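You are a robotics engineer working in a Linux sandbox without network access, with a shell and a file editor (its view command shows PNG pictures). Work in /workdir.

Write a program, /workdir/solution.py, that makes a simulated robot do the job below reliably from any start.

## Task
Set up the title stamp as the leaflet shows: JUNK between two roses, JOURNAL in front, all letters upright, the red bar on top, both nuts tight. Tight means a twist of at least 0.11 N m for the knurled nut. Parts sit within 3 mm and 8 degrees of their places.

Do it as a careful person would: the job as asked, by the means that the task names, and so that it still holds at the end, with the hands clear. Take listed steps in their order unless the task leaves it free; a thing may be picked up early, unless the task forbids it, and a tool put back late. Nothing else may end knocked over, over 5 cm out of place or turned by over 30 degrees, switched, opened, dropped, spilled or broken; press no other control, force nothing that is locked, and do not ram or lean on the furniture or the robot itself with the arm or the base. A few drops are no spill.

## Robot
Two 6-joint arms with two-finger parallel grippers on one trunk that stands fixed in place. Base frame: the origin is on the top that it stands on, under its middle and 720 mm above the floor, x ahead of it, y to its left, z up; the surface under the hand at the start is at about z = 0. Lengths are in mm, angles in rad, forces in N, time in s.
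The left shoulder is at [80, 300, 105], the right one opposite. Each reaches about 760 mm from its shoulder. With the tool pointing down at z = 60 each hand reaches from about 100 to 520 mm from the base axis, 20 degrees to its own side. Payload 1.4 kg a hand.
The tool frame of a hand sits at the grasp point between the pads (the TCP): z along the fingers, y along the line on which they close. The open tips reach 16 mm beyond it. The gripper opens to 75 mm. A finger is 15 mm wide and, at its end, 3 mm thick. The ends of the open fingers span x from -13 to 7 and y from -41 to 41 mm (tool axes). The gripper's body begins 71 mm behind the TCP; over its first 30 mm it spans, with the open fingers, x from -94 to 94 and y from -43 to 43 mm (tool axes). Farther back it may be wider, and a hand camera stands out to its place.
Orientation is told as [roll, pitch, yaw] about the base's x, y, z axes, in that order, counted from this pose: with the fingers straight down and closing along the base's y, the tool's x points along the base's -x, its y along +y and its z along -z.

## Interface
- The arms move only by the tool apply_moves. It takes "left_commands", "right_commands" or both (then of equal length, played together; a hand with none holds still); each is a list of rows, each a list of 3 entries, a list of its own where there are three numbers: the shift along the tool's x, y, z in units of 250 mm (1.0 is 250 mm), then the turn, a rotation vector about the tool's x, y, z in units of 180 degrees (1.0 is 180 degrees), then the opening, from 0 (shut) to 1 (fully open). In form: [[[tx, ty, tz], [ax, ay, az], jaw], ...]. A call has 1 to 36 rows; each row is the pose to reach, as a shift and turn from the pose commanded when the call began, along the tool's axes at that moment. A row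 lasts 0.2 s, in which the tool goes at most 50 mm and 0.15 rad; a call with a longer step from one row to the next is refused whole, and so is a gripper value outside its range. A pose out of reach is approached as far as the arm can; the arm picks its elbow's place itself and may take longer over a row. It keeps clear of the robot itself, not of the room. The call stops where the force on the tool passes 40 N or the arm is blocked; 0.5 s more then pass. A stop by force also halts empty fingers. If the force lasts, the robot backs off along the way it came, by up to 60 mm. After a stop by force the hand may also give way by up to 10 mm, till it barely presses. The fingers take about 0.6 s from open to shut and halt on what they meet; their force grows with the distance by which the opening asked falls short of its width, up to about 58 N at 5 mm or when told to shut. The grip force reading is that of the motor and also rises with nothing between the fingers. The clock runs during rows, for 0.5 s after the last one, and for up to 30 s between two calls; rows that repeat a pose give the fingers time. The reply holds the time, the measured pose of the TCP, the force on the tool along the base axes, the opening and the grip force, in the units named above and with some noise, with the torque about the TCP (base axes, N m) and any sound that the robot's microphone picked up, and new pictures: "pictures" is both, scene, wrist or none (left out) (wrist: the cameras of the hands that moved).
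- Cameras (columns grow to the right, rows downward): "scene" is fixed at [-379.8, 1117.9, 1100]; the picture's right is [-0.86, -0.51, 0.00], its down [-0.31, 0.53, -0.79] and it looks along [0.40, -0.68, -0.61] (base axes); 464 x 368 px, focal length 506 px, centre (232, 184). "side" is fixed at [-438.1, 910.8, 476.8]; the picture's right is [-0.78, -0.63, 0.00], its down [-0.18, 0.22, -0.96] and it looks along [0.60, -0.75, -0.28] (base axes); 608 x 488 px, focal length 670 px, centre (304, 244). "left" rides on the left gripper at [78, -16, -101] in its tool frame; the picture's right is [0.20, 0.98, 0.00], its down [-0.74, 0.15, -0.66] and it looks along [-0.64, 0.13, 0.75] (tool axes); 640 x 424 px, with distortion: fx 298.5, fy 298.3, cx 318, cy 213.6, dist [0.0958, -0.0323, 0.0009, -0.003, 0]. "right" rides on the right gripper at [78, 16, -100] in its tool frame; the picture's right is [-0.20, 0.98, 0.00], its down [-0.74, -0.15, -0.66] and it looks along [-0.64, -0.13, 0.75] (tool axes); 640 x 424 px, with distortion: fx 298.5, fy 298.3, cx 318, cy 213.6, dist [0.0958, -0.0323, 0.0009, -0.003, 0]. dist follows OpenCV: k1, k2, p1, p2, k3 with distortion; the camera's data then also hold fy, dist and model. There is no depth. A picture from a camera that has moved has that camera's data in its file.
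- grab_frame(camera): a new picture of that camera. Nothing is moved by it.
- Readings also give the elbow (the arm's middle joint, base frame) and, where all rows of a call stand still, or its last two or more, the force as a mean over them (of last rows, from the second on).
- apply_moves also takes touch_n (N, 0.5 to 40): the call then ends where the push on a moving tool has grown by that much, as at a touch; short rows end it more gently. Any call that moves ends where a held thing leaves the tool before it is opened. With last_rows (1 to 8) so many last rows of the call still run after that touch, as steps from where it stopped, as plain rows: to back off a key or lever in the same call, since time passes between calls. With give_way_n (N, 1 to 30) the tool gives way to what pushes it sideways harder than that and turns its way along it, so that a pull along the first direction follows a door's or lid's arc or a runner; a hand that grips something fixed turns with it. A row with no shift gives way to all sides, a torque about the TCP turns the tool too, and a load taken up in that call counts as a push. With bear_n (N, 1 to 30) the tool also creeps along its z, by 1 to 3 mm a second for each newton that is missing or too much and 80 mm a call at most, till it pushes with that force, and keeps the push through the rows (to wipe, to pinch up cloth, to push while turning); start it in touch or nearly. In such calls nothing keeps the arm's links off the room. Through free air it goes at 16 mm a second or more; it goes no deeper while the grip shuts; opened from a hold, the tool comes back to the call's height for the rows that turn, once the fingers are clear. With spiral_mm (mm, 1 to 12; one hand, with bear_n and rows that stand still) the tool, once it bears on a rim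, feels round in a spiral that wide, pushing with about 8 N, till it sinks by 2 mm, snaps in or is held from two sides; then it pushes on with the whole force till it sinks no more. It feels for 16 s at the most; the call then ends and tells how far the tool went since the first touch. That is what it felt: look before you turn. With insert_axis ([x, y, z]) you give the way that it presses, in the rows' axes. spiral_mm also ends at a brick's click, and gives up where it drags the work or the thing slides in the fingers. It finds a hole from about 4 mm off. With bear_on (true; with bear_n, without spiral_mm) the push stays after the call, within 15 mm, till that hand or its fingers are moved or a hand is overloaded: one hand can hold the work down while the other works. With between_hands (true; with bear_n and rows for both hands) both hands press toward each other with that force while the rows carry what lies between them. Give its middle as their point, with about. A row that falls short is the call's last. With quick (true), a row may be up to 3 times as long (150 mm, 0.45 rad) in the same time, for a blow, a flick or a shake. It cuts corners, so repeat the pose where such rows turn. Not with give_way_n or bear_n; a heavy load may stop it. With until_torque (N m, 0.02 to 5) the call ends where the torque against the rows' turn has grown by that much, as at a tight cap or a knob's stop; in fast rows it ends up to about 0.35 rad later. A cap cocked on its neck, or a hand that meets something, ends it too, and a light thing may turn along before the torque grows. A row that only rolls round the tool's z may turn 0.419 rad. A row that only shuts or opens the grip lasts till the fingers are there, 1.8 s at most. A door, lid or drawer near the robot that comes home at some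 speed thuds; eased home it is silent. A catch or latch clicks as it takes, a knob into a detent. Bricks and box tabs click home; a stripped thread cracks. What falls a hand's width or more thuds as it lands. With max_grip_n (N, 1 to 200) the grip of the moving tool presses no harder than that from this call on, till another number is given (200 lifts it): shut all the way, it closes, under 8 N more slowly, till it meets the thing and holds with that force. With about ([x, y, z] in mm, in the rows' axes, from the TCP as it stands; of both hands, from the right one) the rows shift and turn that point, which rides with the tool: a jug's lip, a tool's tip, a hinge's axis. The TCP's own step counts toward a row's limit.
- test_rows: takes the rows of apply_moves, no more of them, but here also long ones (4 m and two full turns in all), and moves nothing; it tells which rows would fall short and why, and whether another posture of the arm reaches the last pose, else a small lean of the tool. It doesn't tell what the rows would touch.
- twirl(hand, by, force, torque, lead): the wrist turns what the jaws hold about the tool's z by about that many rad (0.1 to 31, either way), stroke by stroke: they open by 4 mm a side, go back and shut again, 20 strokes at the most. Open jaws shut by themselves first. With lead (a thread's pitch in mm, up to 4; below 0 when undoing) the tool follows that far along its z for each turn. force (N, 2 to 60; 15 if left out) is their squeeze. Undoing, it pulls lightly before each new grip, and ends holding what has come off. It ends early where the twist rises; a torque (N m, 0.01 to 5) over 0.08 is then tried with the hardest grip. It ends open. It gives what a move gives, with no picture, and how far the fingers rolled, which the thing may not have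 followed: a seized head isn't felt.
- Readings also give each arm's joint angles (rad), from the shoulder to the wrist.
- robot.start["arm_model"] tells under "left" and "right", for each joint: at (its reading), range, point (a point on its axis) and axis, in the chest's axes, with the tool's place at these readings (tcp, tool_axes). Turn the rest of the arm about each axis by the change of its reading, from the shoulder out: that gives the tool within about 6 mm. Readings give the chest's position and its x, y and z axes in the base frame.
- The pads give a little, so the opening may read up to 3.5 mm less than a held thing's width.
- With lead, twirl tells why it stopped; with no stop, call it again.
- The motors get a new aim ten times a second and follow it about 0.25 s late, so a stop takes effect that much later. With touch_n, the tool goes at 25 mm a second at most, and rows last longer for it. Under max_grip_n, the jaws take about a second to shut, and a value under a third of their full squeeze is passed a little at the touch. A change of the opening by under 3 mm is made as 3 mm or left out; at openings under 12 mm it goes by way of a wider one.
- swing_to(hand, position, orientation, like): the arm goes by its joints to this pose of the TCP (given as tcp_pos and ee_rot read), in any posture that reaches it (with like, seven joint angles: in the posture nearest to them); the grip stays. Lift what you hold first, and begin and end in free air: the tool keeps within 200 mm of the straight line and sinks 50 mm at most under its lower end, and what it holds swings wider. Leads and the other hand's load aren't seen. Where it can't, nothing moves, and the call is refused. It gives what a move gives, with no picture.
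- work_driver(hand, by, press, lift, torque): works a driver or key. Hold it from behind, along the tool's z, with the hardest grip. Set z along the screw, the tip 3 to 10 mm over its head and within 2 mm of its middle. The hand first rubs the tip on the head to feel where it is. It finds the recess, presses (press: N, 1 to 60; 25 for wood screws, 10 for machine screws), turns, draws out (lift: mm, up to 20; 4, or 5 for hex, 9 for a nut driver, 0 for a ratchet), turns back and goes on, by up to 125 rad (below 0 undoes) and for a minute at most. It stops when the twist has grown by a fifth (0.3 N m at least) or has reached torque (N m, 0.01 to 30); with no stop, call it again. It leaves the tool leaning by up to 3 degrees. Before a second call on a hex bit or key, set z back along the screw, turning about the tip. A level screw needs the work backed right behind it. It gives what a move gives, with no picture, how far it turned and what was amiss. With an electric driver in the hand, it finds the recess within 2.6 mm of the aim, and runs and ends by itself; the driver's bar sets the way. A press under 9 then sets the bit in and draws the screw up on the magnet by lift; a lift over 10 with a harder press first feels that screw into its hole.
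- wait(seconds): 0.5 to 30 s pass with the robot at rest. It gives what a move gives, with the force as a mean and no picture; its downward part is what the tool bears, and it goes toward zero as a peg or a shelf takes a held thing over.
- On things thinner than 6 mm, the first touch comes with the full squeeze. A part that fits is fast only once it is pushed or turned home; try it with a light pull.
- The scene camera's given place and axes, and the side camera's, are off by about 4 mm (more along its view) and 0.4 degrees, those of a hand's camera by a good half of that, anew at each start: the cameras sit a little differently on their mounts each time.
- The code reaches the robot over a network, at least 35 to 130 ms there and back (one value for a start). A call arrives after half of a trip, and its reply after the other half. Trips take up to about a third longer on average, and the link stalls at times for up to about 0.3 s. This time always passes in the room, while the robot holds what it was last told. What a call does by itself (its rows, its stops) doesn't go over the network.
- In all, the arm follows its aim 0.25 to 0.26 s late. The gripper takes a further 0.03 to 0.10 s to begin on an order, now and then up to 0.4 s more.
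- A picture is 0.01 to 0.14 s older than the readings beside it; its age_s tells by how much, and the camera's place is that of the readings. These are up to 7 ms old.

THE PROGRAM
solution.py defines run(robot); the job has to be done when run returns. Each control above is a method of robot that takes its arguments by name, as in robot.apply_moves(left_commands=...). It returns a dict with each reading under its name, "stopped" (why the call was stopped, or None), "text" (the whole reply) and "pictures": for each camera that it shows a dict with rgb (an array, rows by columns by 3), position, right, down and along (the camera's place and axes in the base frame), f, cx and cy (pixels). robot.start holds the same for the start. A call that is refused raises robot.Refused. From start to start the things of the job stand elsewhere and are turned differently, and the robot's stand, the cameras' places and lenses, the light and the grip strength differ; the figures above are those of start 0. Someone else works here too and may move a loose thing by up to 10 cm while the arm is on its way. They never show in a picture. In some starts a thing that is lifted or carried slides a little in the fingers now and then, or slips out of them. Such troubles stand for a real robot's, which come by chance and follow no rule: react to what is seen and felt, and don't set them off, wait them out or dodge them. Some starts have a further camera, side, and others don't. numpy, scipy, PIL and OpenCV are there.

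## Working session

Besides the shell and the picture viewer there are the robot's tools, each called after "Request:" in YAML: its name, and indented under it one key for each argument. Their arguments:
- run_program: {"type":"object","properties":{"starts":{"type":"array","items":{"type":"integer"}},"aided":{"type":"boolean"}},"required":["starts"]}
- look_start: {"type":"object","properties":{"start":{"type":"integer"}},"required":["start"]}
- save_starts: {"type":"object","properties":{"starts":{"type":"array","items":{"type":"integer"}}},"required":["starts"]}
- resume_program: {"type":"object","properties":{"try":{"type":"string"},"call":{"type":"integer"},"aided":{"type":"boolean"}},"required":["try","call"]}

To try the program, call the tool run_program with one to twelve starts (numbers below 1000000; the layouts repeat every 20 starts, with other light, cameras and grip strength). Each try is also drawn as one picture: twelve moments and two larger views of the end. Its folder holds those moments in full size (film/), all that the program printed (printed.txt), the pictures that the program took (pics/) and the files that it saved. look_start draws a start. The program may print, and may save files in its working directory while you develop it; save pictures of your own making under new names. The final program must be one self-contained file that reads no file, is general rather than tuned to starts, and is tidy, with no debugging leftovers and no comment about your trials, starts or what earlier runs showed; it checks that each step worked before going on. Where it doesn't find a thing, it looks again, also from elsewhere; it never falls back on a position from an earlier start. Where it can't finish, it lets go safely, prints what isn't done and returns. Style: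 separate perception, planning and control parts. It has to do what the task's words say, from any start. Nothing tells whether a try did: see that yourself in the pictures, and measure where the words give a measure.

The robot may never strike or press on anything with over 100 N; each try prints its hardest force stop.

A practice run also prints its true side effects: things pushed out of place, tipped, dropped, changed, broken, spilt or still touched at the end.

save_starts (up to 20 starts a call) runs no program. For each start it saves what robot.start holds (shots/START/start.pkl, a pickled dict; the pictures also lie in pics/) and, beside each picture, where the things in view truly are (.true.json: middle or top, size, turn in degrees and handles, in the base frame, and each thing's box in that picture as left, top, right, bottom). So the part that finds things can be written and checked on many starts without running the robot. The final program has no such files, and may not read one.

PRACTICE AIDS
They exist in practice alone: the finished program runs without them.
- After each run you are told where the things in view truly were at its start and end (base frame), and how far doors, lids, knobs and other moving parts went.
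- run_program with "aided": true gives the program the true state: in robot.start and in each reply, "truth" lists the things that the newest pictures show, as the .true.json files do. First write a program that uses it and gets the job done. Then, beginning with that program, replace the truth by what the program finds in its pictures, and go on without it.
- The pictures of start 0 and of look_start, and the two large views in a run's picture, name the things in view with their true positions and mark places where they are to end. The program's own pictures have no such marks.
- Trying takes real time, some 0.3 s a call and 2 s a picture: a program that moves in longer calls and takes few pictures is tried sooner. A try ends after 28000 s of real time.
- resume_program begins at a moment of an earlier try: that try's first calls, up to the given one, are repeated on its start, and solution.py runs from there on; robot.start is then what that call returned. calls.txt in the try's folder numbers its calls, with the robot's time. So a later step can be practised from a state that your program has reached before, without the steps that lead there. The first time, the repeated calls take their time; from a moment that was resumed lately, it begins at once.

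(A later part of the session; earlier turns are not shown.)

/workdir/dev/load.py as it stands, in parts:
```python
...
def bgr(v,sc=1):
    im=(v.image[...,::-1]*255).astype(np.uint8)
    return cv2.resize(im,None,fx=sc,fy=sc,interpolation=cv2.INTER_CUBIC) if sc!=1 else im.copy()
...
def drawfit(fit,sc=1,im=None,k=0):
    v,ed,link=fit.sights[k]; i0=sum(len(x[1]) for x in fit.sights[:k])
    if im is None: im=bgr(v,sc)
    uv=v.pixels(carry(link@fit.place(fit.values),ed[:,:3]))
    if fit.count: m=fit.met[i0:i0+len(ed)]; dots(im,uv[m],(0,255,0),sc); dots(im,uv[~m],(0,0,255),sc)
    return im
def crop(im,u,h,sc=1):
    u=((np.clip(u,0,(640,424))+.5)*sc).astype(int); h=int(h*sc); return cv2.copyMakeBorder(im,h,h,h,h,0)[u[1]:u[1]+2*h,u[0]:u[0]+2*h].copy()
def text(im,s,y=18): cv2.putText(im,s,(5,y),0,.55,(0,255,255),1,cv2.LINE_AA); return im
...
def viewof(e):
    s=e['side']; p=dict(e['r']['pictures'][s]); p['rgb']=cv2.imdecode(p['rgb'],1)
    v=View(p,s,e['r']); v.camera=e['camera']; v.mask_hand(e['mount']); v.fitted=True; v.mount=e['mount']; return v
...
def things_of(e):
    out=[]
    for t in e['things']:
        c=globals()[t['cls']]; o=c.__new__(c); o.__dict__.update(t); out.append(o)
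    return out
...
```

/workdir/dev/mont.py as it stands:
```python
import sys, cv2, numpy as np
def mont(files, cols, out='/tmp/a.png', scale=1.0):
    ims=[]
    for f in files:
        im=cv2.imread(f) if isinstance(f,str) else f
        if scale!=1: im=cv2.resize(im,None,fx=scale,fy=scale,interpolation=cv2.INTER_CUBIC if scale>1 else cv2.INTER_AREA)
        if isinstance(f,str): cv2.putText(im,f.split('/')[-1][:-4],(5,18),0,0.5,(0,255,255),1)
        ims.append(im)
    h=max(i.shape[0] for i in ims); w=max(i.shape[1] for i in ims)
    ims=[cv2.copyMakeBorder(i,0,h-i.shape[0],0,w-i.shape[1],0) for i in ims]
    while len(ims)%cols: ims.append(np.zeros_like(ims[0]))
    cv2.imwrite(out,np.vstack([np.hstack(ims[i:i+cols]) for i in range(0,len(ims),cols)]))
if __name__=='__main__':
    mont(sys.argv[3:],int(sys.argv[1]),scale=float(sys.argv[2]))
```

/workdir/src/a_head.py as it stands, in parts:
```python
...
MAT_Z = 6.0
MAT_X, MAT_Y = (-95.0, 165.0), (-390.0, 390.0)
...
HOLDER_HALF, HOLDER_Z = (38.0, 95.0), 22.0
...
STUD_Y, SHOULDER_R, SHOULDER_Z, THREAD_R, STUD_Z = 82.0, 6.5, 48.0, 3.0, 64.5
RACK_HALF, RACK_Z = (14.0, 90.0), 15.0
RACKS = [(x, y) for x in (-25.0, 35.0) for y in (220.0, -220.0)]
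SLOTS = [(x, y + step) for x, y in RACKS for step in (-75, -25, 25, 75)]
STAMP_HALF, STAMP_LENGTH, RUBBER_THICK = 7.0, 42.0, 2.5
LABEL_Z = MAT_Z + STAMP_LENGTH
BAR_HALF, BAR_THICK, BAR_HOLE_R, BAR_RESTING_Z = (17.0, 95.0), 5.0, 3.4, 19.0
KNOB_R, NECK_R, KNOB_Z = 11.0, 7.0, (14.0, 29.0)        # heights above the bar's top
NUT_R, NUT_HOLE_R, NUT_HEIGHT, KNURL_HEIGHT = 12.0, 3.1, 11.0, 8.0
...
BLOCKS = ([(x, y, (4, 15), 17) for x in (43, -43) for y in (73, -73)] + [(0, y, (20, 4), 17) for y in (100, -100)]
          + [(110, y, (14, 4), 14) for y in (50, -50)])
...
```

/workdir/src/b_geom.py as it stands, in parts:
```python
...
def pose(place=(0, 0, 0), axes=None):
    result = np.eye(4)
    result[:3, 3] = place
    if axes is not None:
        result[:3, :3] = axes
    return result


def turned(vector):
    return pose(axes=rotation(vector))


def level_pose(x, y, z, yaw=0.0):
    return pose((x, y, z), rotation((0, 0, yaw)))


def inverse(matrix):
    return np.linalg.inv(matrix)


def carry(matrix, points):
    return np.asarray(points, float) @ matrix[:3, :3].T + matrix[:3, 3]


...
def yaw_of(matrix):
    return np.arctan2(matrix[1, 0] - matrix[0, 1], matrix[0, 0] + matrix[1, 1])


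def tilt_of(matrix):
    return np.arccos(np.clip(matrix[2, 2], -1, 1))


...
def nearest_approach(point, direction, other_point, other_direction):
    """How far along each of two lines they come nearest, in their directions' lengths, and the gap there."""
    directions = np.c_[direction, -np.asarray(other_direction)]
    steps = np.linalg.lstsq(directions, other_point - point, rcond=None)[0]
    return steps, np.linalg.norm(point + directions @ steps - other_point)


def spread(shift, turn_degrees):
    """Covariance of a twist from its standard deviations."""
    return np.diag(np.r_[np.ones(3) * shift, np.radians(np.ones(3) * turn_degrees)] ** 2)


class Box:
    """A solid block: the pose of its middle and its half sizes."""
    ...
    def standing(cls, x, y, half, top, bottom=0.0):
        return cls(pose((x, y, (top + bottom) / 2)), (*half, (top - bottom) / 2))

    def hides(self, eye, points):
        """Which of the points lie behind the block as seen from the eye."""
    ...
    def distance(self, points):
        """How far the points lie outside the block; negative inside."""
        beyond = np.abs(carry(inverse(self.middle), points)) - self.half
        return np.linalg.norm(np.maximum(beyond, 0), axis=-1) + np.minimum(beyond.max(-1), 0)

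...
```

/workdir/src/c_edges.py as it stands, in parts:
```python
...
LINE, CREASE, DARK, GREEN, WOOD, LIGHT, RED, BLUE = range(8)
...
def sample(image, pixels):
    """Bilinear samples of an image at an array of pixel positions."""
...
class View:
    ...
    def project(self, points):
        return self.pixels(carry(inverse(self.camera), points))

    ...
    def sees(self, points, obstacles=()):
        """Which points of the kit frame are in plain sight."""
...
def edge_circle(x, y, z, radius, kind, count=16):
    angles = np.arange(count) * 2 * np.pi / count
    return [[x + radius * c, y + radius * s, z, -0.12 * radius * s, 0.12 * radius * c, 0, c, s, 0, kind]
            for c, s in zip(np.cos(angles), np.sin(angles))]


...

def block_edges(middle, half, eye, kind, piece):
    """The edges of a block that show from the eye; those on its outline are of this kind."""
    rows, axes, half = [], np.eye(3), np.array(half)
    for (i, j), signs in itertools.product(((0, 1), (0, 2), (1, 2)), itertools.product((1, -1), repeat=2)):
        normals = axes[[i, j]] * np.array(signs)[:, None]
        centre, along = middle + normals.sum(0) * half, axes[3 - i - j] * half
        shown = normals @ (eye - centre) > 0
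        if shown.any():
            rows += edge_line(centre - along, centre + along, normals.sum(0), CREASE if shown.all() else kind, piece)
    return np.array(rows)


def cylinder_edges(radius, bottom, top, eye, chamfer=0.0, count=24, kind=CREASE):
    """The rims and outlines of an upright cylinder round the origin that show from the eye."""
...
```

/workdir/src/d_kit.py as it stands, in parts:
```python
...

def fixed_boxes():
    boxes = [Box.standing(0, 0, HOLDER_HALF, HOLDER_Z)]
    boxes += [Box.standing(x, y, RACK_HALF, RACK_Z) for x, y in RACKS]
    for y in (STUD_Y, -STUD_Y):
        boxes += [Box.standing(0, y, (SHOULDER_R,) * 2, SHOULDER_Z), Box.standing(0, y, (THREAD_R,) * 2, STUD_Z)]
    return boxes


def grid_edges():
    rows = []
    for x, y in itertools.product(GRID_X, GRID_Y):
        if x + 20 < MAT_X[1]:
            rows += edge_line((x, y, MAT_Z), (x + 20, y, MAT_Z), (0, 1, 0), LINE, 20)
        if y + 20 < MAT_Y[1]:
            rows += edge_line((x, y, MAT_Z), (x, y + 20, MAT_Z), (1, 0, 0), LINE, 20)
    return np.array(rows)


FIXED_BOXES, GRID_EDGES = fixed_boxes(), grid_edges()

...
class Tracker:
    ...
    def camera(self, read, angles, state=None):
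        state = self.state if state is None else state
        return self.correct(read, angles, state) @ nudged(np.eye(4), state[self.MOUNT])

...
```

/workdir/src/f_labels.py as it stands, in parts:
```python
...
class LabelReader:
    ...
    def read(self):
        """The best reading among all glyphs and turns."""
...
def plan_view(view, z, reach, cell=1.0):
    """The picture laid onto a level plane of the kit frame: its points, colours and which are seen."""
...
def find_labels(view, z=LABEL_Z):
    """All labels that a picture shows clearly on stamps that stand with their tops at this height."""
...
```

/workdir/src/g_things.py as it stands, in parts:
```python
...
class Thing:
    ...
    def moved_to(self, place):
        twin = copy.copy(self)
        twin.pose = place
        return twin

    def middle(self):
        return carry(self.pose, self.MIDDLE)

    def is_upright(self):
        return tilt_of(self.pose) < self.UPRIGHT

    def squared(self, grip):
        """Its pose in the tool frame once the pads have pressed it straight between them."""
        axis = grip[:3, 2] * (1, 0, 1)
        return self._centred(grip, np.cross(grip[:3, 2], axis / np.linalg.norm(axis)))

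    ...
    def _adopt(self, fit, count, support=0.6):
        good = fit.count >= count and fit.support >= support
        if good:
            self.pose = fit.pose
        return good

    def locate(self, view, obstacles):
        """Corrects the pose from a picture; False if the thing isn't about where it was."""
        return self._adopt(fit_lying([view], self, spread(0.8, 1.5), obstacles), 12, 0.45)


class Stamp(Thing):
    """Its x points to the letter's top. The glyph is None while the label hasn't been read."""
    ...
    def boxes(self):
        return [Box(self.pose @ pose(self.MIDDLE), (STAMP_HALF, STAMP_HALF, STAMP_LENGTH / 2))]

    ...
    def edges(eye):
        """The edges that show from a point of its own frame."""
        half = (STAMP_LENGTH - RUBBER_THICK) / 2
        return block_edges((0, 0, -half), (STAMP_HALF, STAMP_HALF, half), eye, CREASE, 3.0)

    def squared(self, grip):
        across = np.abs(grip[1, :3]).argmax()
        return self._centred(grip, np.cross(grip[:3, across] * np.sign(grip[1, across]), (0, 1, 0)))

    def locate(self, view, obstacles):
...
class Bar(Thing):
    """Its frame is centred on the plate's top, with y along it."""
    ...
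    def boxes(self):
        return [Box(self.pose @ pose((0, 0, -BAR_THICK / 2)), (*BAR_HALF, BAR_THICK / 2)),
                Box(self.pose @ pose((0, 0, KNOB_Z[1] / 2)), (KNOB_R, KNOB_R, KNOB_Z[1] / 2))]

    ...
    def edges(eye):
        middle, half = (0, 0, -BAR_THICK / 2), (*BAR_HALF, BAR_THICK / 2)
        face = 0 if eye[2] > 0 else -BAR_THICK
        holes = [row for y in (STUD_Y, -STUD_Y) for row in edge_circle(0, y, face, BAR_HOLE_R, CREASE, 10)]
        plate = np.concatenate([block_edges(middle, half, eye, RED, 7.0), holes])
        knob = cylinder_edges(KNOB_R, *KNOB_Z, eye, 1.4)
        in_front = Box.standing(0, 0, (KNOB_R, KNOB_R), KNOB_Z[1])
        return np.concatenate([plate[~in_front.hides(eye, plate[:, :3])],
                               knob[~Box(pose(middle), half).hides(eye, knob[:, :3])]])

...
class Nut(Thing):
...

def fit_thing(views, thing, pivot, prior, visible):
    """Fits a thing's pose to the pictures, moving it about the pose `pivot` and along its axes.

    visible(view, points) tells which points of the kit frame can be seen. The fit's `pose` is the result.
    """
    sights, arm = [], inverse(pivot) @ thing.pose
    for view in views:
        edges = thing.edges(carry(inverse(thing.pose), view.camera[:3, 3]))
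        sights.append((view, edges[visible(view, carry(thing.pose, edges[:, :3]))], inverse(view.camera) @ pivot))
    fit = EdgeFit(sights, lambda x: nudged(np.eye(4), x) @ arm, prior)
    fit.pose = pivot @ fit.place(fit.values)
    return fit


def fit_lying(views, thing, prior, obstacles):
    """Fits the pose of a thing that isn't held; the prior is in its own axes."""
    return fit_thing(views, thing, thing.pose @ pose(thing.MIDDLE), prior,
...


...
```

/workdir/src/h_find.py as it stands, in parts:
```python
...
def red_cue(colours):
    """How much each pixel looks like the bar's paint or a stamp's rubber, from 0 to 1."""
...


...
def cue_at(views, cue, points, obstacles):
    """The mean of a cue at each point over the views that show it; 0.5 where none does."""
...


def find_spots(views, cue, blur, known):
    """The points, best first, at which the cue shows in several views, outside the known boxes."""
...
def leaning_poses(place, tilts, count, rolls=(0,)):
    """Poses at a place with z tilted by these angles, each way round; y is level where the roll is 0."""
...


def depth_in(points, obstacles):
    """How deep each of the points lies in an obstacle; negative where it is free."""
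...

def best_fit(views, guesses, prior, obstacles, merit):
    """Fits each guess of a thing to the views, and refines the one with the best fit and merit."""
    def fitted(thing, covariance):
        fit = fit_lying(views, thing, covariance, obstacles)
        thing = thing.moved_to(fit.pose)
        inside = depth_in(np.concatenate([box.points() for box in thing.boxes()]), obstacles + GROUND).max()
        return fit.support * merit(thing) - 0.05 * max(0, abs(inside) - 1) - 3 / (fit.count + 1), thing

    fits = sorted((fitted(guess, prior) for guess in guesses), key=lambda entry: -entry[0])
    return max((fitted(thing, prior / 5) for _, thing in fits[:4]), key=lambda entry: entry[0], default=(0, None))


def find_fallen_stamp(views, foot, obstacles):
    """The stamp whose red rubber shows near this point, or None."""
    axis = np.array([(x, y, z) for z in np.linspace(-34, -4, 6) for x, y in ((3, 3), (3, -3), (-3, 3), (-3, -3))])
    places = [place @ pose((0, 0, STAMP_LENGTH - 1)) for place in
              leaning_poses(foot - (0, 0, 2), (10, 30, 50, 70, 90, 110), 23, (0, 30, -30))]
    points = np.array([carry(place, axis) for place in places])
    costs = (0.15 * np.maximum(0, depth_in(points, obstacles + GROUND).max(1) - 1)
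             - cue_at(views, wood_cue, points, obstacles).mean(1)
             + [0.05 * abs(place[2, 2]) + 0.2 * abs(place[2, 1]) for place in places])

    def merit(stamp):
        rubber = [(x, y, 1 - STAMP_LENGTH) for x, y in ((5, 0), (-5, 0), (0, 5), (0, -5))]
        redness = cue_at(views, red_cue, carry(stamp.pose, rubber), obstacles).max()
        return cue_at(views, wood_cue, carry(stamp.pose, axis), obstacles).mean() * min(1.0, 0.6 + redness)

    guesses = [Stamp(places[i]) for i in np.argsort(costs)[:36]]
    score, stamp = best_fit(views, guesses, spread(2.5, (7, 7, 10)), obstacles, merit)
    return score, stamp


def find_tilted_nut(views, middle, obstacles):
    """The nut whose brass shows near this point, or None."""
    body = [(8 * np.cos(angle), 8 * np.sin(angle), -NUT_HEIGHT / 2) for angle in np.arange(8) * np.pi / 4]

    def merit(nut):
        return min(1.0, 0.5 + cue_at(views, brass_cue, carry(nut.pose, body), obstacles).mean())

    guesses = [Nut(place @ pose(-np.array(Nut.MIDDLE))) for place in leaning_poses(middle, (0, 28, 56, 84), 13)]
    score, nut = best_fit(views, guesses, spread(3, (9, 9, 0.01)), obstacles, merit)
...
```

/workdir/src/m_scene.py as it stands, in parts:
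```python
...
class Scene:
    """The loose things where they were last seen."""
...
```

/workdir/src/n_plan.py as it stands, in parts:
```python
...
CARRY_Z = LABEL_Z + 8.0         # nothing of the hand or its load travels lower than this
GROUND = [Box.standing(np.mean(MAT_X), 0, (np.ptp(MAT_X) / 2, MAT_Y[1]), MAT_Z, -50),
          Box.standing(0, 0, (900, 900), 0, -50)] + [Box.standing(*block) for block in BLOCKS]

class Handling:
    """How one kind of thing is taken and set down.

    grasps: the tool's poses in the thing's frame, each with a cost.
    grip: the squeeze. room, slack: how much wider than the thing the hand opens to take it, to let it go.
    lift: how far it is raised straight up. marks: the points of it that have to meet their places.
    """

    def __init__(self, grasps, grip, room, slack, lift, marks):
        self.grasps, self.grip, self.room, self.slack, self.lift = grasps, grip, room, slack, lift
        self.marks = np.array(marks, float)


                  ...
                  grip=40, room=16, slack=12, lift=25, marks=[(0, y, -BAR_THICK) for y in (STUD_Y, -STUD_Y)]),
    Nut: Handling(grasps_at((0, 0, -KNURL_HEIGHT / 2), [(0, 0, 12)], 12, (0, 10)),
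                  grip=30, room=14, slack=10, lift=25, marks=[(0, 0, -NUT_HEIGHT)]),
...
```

View /tmp/a.png

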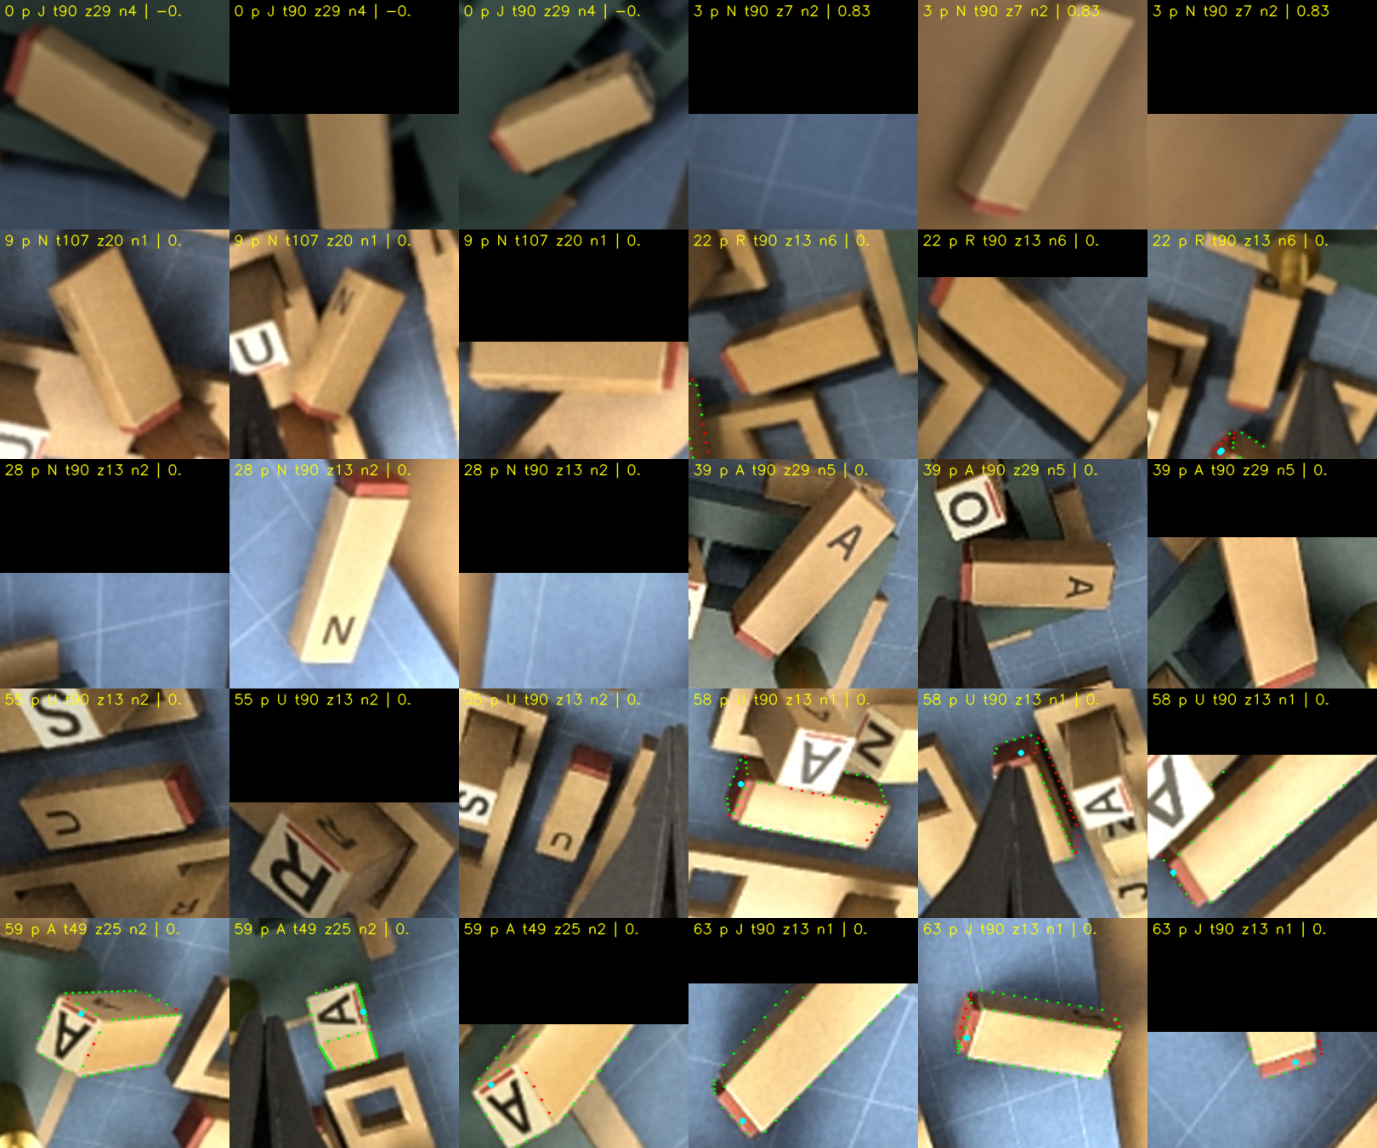

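```bash
cd /workdir; python3 - <<'E'
p='/workdir/src/h_find.py'; s=open(p).read()
s=s[:s.index('def best_fit(')]
s+='''def best_fit(views, guesses, prior, obstacles, merit):
    """Fits each guess of a thing to the views; returns the best one, refined, or None if it is poor."""
    def fitted(thing, covariance):
        fit = fit_lying(views, thing, covariance, obstacles)
        thing = thing.moved_to(fit.pose)
        inside = depth_in(np.concatenate([box.points() for box in thing.boxes()]), obstacles + GROUND).max()
        return fit.support * merit(thing) - 0.05 * max(0, abs(inside) - 1) - 3 / (fit.count + 1), thing

    fits = sorted((fitted(guess, prior) for guess in guesses), key=lambda entry: -entry[0])
    score, thing = max((fitted(thing, prior / 5) for _, thing in fits[:4]), key=lambda entry: entry[0])
    return thing if score > 0.5 else None


def settled(thing, obstacles):
    """A thing that stands about upright, set straight on what is under it."""
    if thing.is_upright():
        thing.pose = level_pose(*thing.pose[:3, 3], yaw_of(thing.pose))
        foot = carry(thing.pose, (0, 0, 2 * thing.MIDDLE[2]))
        tops = np.array([MAT_Z] + [box.top for box in obstacles + GROUND if box.distance(foot) < 3])
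        gap = min(tops - foot[2], key=abs)
        thing.pose[2, 3] += gap * (abs(gap) < 3.5)
    return thing


def fit_fallen_stamp(views, spot, obstacles):
    """The stamp with something red of it near this point, or None."""
    core = np.array([(x, y, z) for z in np.linspace(-34, -4, 6) for x, y in itertools.product((3, -3), repeat=2)])
    normals = np.repeat([(1, 0, 0), (-1, 0, 0), (0, 1, 0), (0, -1, 0), (0, 0, -1), (0, 0, -1)], 3, axis=0)
    rubber = normals * (6.5, 6.5, 1) + (0, 0, 1.2 - STAMP_LENGTH) + np.cross(normals, (1, 1, 1)) * np.tile(
        [[-3], [0], [3]], (6, 1)) * (1, 1, 0)

    def redness(place):
        points, total = carry(place, rubber), 0.0
        for view in views:
            toward = ((carry(inverse(place), view.camera[:3, 3]) - rubber) * normals).sum(1) > 40
            total += (red_cue(sample(view.image, view.project(points))) - 0.3) @ (toward & view.sees(points, obstacles))
        return total

    def either_way(place):
        return place, place @ pose((0, 0, RUBBER_THICK - STAMP_LENGTH)) @ turned((0, np.pi, 0))

    def merit(stamp):
        wood = cue_at(views, wood_cue, carry(stamp.pose, core), obstacles).mean()
        return wood * np.clip(0.75 + max(map(redness, either_way(stamp.pose))) / 12, 0, 1)

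    places = [place @ pose((0, 0, STAMP_LENGTH - 1))
              for place in leaning_poses(spot - (0, 0, 2), range(10, 171, 20), 23, (0, 30, -30))]
    points = np.array([carry(place, core) for place in places])
    costs = (0.15 * np.maximum(0, depth_in(points, obstacles + GROUND).max(1) - 1)
             - cue_at(views, wood_cue, points, obstacles).mean(1)
             + [0.05 * abs(place[2, 2]) + 0.2 * abs(place[2, 1]) for place in places])
    guesses = [Stamp(places[i]) for i in np.argsort(costs)[:36]]
    stamp = best_fit(views, guesses, spread(2.5, (7, 7, 10)), obstacles, merit)
    return stamp and Stamp(max(either_way(stamp.pose), key=redness))


def standing_stamps(views, obstacles):
    """The stamps whose labels show in two of the views, at whatever height they stand."""
    sightings = [(view.camera[:3, 3], label) for view in views for z in (LABEL_Z, LABEL_Z + 13)
                 for label in find_labels(view, z)]
    pairs = []
    for (eye, label), (other_eye, other) in itertools.combinations(sightings, 2):
        if label.glyph == other.glyph and np.linalg.norm(eye - other_eye) > 30:
            ray = label.pose[:3, 3] - eye
            (step, _), gap = nearest_approach(eye, ray, other_eye, other.pose[:3, 3] - other_eye)
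            place = pose(eye + step * ray, label.pose[:3, :3])
            if gap < 1.5 and LABEL_Z - 9 < place[2, 3] < LABEL_Z + 20:
                pairs.append((label.score + other.score, Stamp(place, label.glyph)))
    return [settled(stamp, obstacles) for _, stamp in sorted(pairs, key=lambda pair: -pair[0])]


def find_stamps(views, known):
    """The stamps, standing or fallen, that several views show besides the known things."""
    found = []
    for stamp in standing_stamps(views, FIXED_BOXES):
        if depth_in(stamp.middle(), known + boxes_of(found) + GROUND) < -3:
            found.append(stamp)
    for spot in find_spots(views, red_cue, 2, known + boxes_of(found))[:5]:
        if depth_in(spot, boxes_of(found) + GROUND[:1]) < -4 or not found:
            found += filter(None, [fit_fallen_stamp(views, spot, FIXED_BOXES + known + boxes_of(found))])
    return found


def flat_nuts(view, obstacles):
    """The nuts that lie flat on the mat."""
    z = MAT_Z + NUT_HEIGHT
    points, colours, seen = plan_view(view, z, 1.1 * (view.camera[2, 3] - z))
    radius = np.hypot(*np.mgrid[-15:16, -15:16])
    shape = np.float32((radius > NUT_HOLE_R) & (radius < NUT_R))
    brass = np.pad(colours @ np.float32((0.3, 1, -0.5)), 15, mode="edge")
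    likeness = cv2.matchTemplate(brass, shape, cv2.TM_CCOEFF_NORMED) * cv2.erode(np.uint8(seen), np.ones((13, 13)))
    nuts = []
    for row, column in np.argwhere((likeness == cv2.dilate(likeness, np.ones((15, 15)))) & (likeness > 0.45)):
        fit = fit_lying([view], Nut(pose(points[row, column])), spread((1.5, 1.5, 0.01), 0.01), obstacles)
        if fit.count >= 36 and fit.support > 0.6 and fit.met[fit.edges[:, 9] == DARK].sum() >= 10:
            nuts.append(Nut(fit.pose))
    return nuts


def find_nuts(views, known):
    """The nuts that several views show besides the known things, however they lie."""
    ring = [(8 * np.cos(angle), 8 * np.sin(angle), -NUT_HEIGHT / 2) for angle in np.arange(8) * np.pi / 4]
    obstacles, found = FIXED_BOXES + known, []

    def merit(nut):
        return min(1.0, 0.8 + cue_at(views, brass_cue, carry(nut.pose, ring), obstacles).mean())

    spots = find_spots(views, brass_cue, 6, known + STUD_BOXES)[:3]
    for spot in spots + [nut.middle() for view in views for nut in flat_nuts(view, obstacles)]:
        if depth_in(spot, known + boxes_of(found) + GROUND[1:2]) < -2:
            guesses = [Nut(place @ pose(-np.array(Nut.MIDDLE))) for place in leaning_poses(spot, (0, 28, 56, 84), 13)]
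            found += filter(None, [best_fit(views, guesses, spread(3, (9, 9, 0.01)), obstacles, merit)])
    return [settled(nut, obstacles) for nut in found]


def red_strip(view):
    """The level pose, with y along it, of the patch of red that is most like the bar; None if there is none."""
    cell = 2.0
    points, colours, seen = plan_view(view, BAR_RESTING_Z - 2, 1.3 * view.camera[2, 3], cell)
    red, green, blue = np.moveaxis(colours + 0.02, -1, 0)
    is_red = (red > 1.2 * np.maximum(green, blue)) & (red - green > 2.5 * (green - blue)) & seen
    if is_red.sum() < 200:
        return None
    evidence = np.pad(np.float32(is_red - 0.4) * seen, 55).astype(np.float32)
    steps = np.arange(-55, 56) * cell
    guesses = []
    for yaw in np.radians(np.arange(-90, 90, 3)):
        across = np.abs(np.cos(yaw) * steps[:, None] + np.sin(yaw) * steps) - BAR_HALF[0]
        along = np.abs(np.cos(yaw) * steps - np.sin(yaw) * steps[:, None]) - BAR_HALF[1]
        outside = np.maximum(across, along)
        shape = np.float32(outside < 0) - np.float32((outside > 2) & (outside < 8))
        _, score, _, (column, row) = cv2.minMaxLoc(cv2.matchTemplate(evidence, shape, cv2.TM_CCORR))
        guesses.append((score, level_pose(*points[row, column], yaw)))
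    return max(guesses, key=lambda guess: guess[0])[1]


def find_bars(views, known):
    """The bar, in a list, if the views show enough of it. One view will do only while it lies about flat."""
    rolls = (0, 15, -15) + (40, -40, 102, -102, 127, -127) * (len(views) > 1)
    strips = [strip for strip in map(red_strip, views) if strip is not None]
    guesses = [Bar(strip @ turned((0, roll, 0))) for strip in strips for roll in np.radians(rolls)]

    def merit(bar):
        ends = carry(bar.pose, [(0, STUD_Y, 0), (0, -STUD_Y, 0)])
        return float(any(view.sees(ends).any() for view in views))

    bar = guesses and best_fit(views, guesses, spread((4, 5, 4), (3, 8, 2)), FIXED_BOXES + known, merit)
    return [bar] if bar else []


'''
open(p,'w').write(s)
p='/workdir/src/d_kit.py'; s=open(p).read()
old=s[s.index('def fixed_boxes'):s.index('def grid_edges')]
s=s.replace(old,'''STUD_BOXES = [Box.standing(0, y, (radius, radius), top) for y in (STUD_Y, -STUD_Y)
              for radius, top in ((SHOULDER_R, SHOULDER_Z), (THREAD_R, STUD_Z))]
FIXED_BOXES = ([Box.standing(0, 0, HOLDER_HALF, HOLDER_Z)] + STUD_BOXES
               + [Box.standing(x, y, RACK_HALF, RACK_Z) for x, y in RACKS])
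GROUND = [Box.standing(np.mean(MAT_X), 0, (np.ptp(MAT_X) / 2, MAT_Y[1]), MAT_Z, -50),
          Box.standing(0, 0, (900, 900), 0, -50)] + [Box.standing(*block) for block in BLOCKS]


''').replace("FIXED_BOXES, GRID_EDGES = fixed_boxes(), grid_edges()","GRID_EDGES = grid_edges()")
open(p,'w').write(s)
p='/workdir/src/n_plan.py'; s=open(p).read()
s=s.replace(s[s.index('GROUND = ['):s.index('\n\nclass Handling')],'').replace('KNURL_HEIGHT / 2','4')
open(p,'w').write(s)
p='/workdir/src/g_things.py'; s=open(p).read()
s=s.replace("def fit_thing(",'''def boxes_of(things):
    return [box for thing in things for box in thing.boxes()]


def fit_thing(''')
open(p,'w').write(s)
E
cat > /tmp/d2.py <<'E'
exec(open('/workdir/dev/load.py').read())
cases=pickle.load(open('/tmp/drops.pkl','rb')); ims=[]
sel=[int(a) for a in sys.argv[1:]] or range(len(cases))
for i in sel:
    c=cases[i]
    V=[viewof(e) for e in c['E']][:3]; sc=Scene(); sc.things=things_of(c['E'][0]); t0=time.time()
    o=c['E'][0]['r']['truth']; D=None
    key='bar' if 'bar' in c['name'] else 'nut' if 'nut' in c['name'] else 'stamp'
    res={'bar':find_bars,'nut':find_nuts,'stamp':find_stamps}[key](V,sc.boxes())
    me=[t for e in c['E'] for t in e['r']['truth'] if key in t['name'] and t['tilt']==c['tilt'] and t['yaw']==c['yaw']]
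    org=min((np.array(t['centre'])-c['c'] for t in me),key=lambda o:abs(o[2])+abs((o[0]-25)%50)+abs((o[1]-30)%50))
    T=[t for e in c['E'] for t in e['r']['truth'] if key in t['name']]
    s=f"{i} {c['name'][-3:]} t{c['tilt']} z{c['c'][2]:.0f}"; hit=False
    for t in res:
        mid=carry(t.pose,(0,0,12)) if key=='bar' else t.middle()
        tr=min(T,key=lambda q:np.linalg.norm(q['centre']-org-mid)); d=np.linalg.norm(tr['centre']-org-mid); mine=np.linalg.norm(mid-c['c'])<6; hit|=mine
        dt=np.degrees(tilt_of(t.pose))-tr['tilt']
        if key=='nut' and abs(dt)>90: dt=180-np.degrees(tilt_of(t.pose))-tr['tilt']
        if d>1.5 or abs(dt)>4: s+=f" | {'*' if mine else ''}{getattr(t,'glyph','')} d{d:.1f} dt{dt:.0f}"
    if '|' in s or not hit: print(s,'' if hit else 'MISS',len(res),f'{time.time()-t0:.0f}s',flush=True)
    if len(sys.argv)>1:
        for k,v in enumerate(V):
            im=bgr(v,1)
            for t in res: drawfit(fit_lying(V,t,spread(.01,.01),sc.obstacles()),1,im,k)
            ims.append(text(im[:340],s[:50]))
if ims: mont(ims,3,scale=.75)
E
time python3 /tmp/d2.py > /tmp/d2.txt 2>&1; cat /tmp/d2.txt | cut -c1-130
```

```text
1 p J t0 z27 MISS 0 1s
2 p O t90 z22 | E d50.0 dt0 | *None d1.4 dt-8 | None d2.5 dt-0  3 5s
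3 p N t90 z7 MISS 1 5s
9 p N t107 z20 MISS 1 3s
10 p O t90 z13 | None d3.6 dt-5  2 5s
11 p N t115 z21 | None d2.1 dt-8  2 5s
19 p K t90 z13 | None d0.4 dt-4  2 5s
22 p R t90 z13 | None d1.8 dt0 MISS 4 8s
23 p A t90 z13 | *None d2.3 dt-6  2 5s
27 p U t0 z27 | None d1.8 dt-4  2 3s
28 p N t90 z13 MISS 0 4s
38 p N t90 z22 | *None d2.0 dt-6  1 6s
40 p L t90 z13 MISS 2 4s
49 p N t0 z27 MISS 1 3s
51 bar t127 z24 MISS 0 1s
55 p U t90 z13 MISS 1 3s
57 p J t0 z36 | None d3.0 dt-1  2 3s
58 p U t90 z13 | *None d3.6 dt-3  1 3s
59 p A t49 z25 MISS 0 4s
real	4m20.359s
user	8m17.810s
sys	0m1.991s
```

```bash
cd /workdir; python3 /tmp/d2.py 1 49 51 55 2 | cut -c1-150
```

```text
1 p J t0 z27 MISS 0 2s
49 p N t0 z27 MISS 1 3s
51 bar t127 z24 MISS 0 2s
55 p U t90 z13 MISS 1 3s
2 p O t90 z22 | E d50.0 dt0 | *None d1.4 dt-8 | None d2.5 dt-0  3 5s
```

View /tmp/a.png

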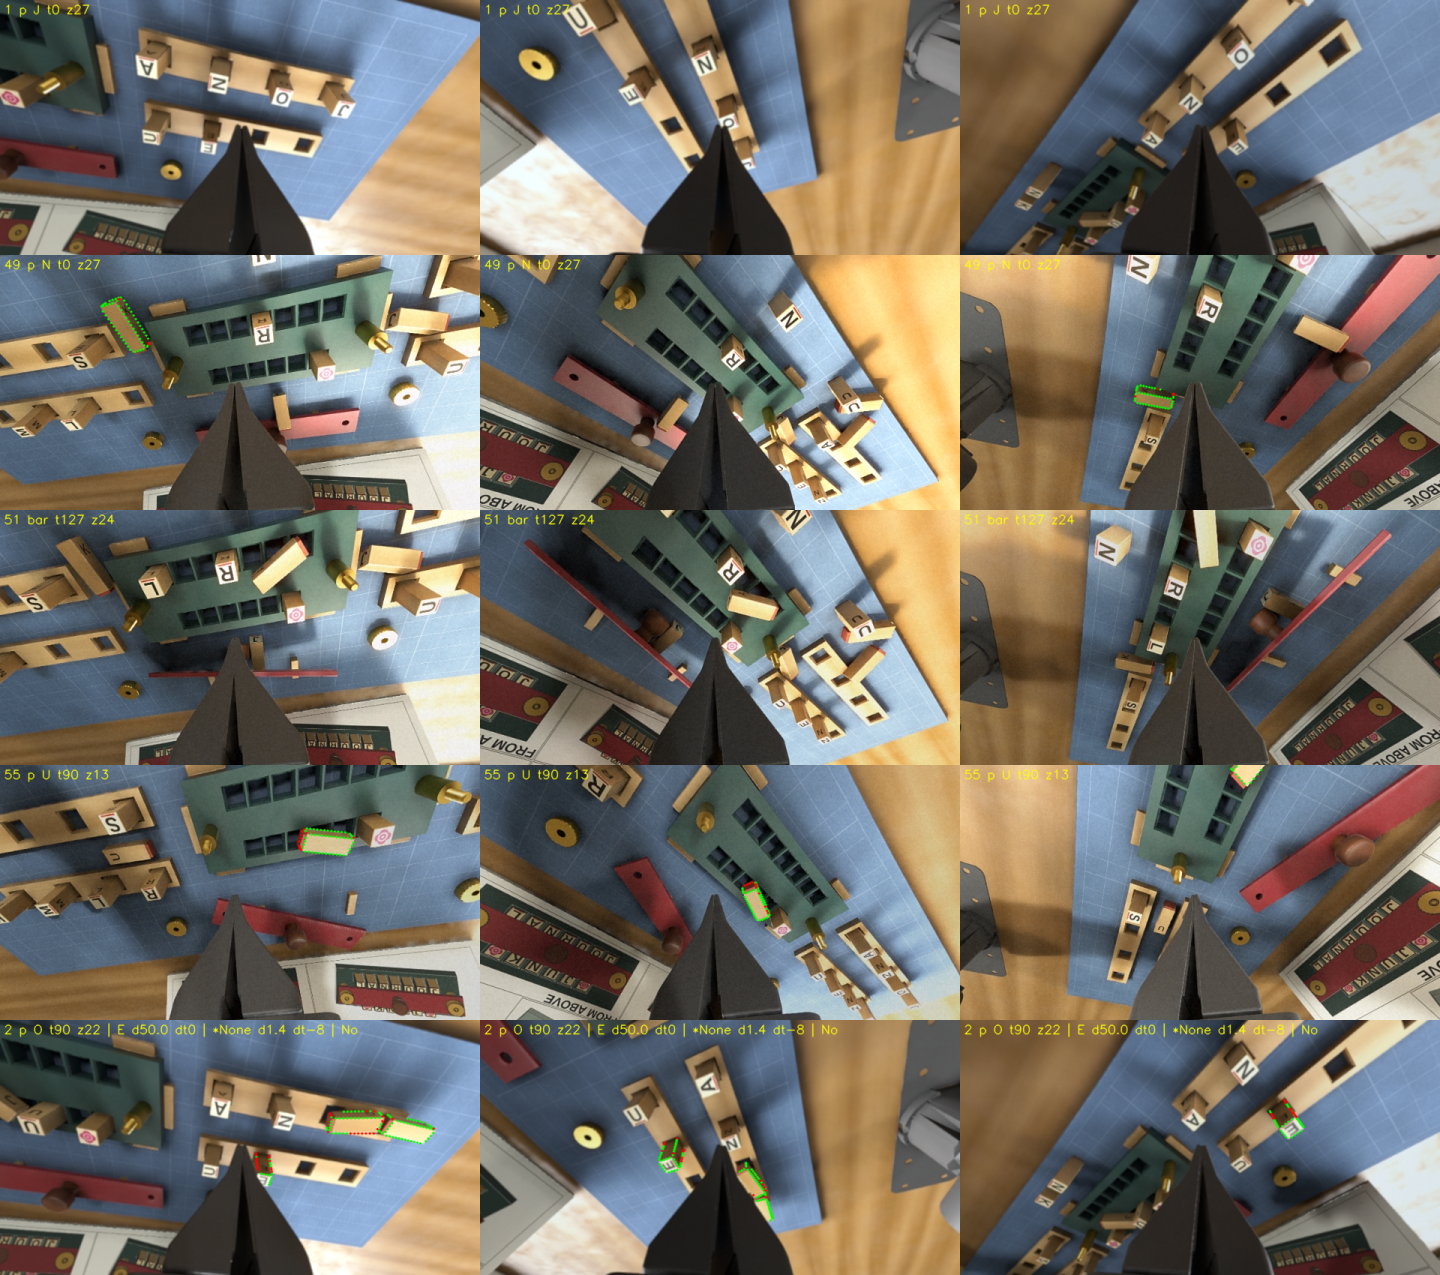

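```bash
cd /workdir; cat > /tmp/d3.py <<'E'
exec(open('/workdir/dev/load.py').read())
cases=pickle.load(open('/tmp/drops.pkl','rb')); ims=[]
for i in map(int,sys.argv[1:]):
    c=cases[i]; V=[viewof(e) for e in c['E']][:3]; sc=Scene(); sc.things=things_of(c['E'][0])
    res=[t for t in find_stamps(V,sc.boxes()) if np.linalg.norm(t.middle()-c['c'])<6]
    if not res: continue
    t=res[0]; fit=fit_lying(V,t,spread(.01,.01),sc.obstacles()); print(i,t.middle()-c['c'],np.degrees(tilt_of(t.pose)),t.pose[2,:3],fit.count,fit.support)
    for k,v in enumerate(V): ims.append(text(crop(drawfit(fit,4,None,k),v.project(c['c']),42,4),f"{i}"))
mont(ims,6,scale=.8)
E
python3 /tmp/d3.py 2 38 23 58 10 63
```

```text
2 [ 0.18 -1.39  0.23] 82.21635046598787 [-0.99 -0.01  0.14] 69 0.7752808988764045
38 [-0.28 -1.9   0.7 ] 83.75891813650999 [-0.99 -0.01  0.11] 121 0.8832116788321168
23 [-0.57 -2.02  0.85] 83.84219866710188 [-0.99 -0.01  0.11] 82 0.8723404255319149
58 [-1.87 -2.59  1.71] 87.22071599399747 [-0.99  0.15  0.05] 87 0.75
10 [ 0.2  -0.37 -0.03] 91.69372978964482 [-1.   -0.01 -0.03] 104 0.7878787878787878
63 [-0.15  0.29 -0.24] 90.73763125573228 [-1.   -0.   -0.01] 88 0.8627450980392157
```

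View /tmp/a.png

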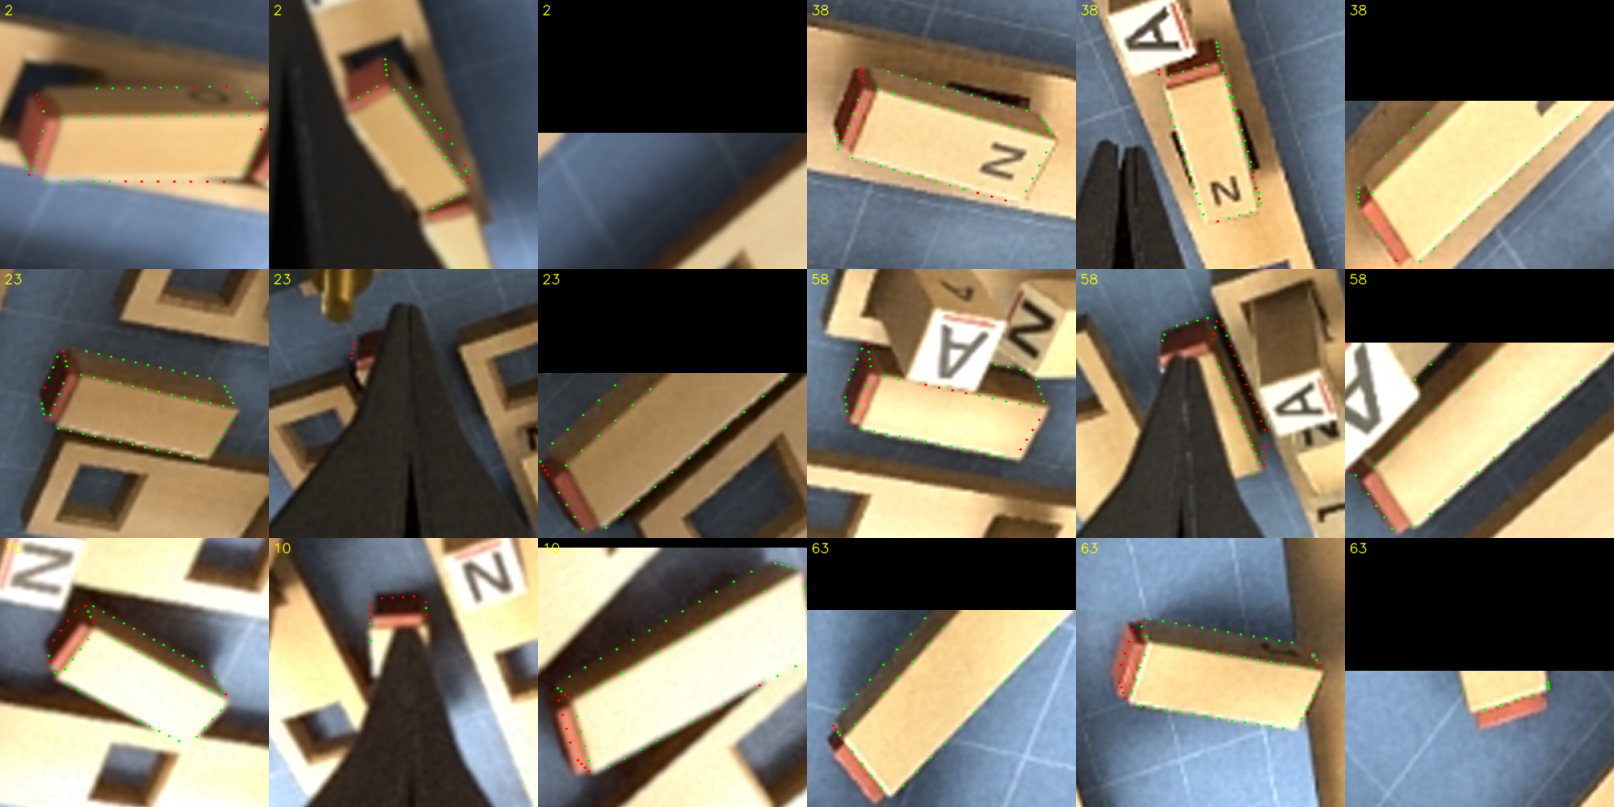

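```bash
cd /workdir; python3 - <<'E'
p='/workdir/src/g_things.py'; s=open(p).read()
old=s[s.index("        half = (STAMP_LENGTH - RUBBER_THICK) / 2\n"):s.index("    def squared(self, grip):\n        across")]
new='''        joint = RUBBER_THICK - STAMP_LENGTH
        wood = Box.standing(0, 0, (STAMP_HALF,) * 2, 0, joint)
        rubber = Box.standing(0, 0, (RUBBER_HALF,) * 2, joint, -STAMP_LENGTH)
        upper, lower = block_edges(wood, eye, CREASE, 3.0), block_edges(rubber, eye, RED, 3.0)
        upper[upper[:, 2] < joint + 0.1, 9] = LIGHT
        lower = lower[(lower[:, 2] < 0.1 - STAMP_LENGTH) & ~wood.hides(eye, lower[:, :3])]
        return np.concatenate([upper[~rubber.hides(eye, upper[:, :3])], lower])

'''
s=s.replace(old,new)
old=s[s.index("        middle, half = (0, 0, -BAR_THICK / 2), (*BAR_HALF"):s.index("    def locate(self, view, obstacles):\n        return self._adopt(fit_lying([view], self, spread(2.5")]
new='''        plate, post = Bar(np.eye(4)).boxes()
        face = 0 if eye[2] > 0 else -BAR_THICK
        holes = [row for y in (STUD_Y, -STUD_Y) for row in edge_circle(0, y, face, BAR_HOLE_R, CREASE, 10)]
        flat = np.concatenate([block_edges(plate, eye, RED, 7.0), holes])
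        knob = cylinder_edges(KNOB_R, *KNOB_Z, eye, 1.4)
        return np.concatenate([flat[~post.hides(eye, flat[:, :3])], knob[~plate.hides(eye, knob[:, :3])]])

'''
s=s.replace(old,new)
open(p,'w').write(s)
p='/workdir/src/c_edges.py'; s=open(p).read()
old=s[s.index("def block_edges("):s.index("        shown = normals @")]
new='''def block_edges(box, eye, kind, piece):
    """The edges of an unturned box that show from the eye; those on its outline are of this kind."""
    rows, axes = [], np.eye(3)
    for (i, j), signs in itertools.product(((0, 1), (0, 2), (1, 2)), itertools.product((1, -1), repeat=2)):
        normals = axes[[i, j]] * np.array(signs)[:, None]
        centre, along = box.middle[:3, 3] + normals.sum(0) * box.half, axes[3 - i - j] * box.half
'''
s=s.replace(old,new); open(p,'w').write(s)
p='/workdir/src/a_head.py'; s=open(p).read()
s=s.replace("STAMP_HALF, STAMP_LENGTH, RUBBER_THICK = 7.0, 42.0, 2.5","STAMP_HALF, STAMP_LENGTH, RUBBER_HALF, RUBBER_THICK = 7.0, 42.0, 6.3, 2.5")
open(p,'w').write(s)
E
python3 /tmp/d3.py 2 38 23 58 10 63;  cp /tmp/a.png /tmp/b.png; export OMP_NUM_THREADS=1; (python3 /tmp/d2.py `seq 0 34` > /tmp/d2a.txt &  python3 /tmp/d2.py `seq 35 69` > /tmp/d2b.txt; wait); cat /tmp/d2a.txt /tmp/d2b.txt | cut -c1-120
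```

```text
2 [-0.1   0.11 -0.36] 89.43683787099111 [-1.    0.01  0.01] 93 0.8303571428571429
38 [ 0.13 -0.16 -0.64] 91.53552920962278 [-1.   -0.   -0.03] 136 0.8888888888888888
23 [ 0.01 -0.1  -0.36] 90.46856262225864 [-1.   -0.   -0.01] 94 0.8867924528301887
58 [-0.11  0.2  -0.76] 90.17820086468673 [-1.    0.03 -0.  ] 100 0.7874015748031497
10 [ 0.17 -0.38  0.09] 90.63851109715874 [-1.   -0.01 -0.01] 120 0.821917808219178
63 [-0.3   0.24  0.02] 89.70253189700301 [-1.    0.    0.01] 107 0.9067796610169492
1 p J t0 z27 MISS 0 1s
2 p O t90 z22 | E d50.0 dt0 | None d2.5 dt-1  3 5s
3 p N t90 z7 MISS 1 5s
9 p N t107 z20 MISS 1 3s
18 p N t89 z25 | None d3.2 dt-3  2 5s
22 p R t90 z13 MISS 4 9s
28 p N t90 z13 MISS 0 5s
40 p L t90 z13 MISS 2 5s
49 p N t0 z27 MISS 1 3s
51 bar t127 z24 MISS 0 2s
55 p U t90 z13 MISS 1 3s
59 p A t49 z25 | None d5.6 dt2 MISS 1 5s
```

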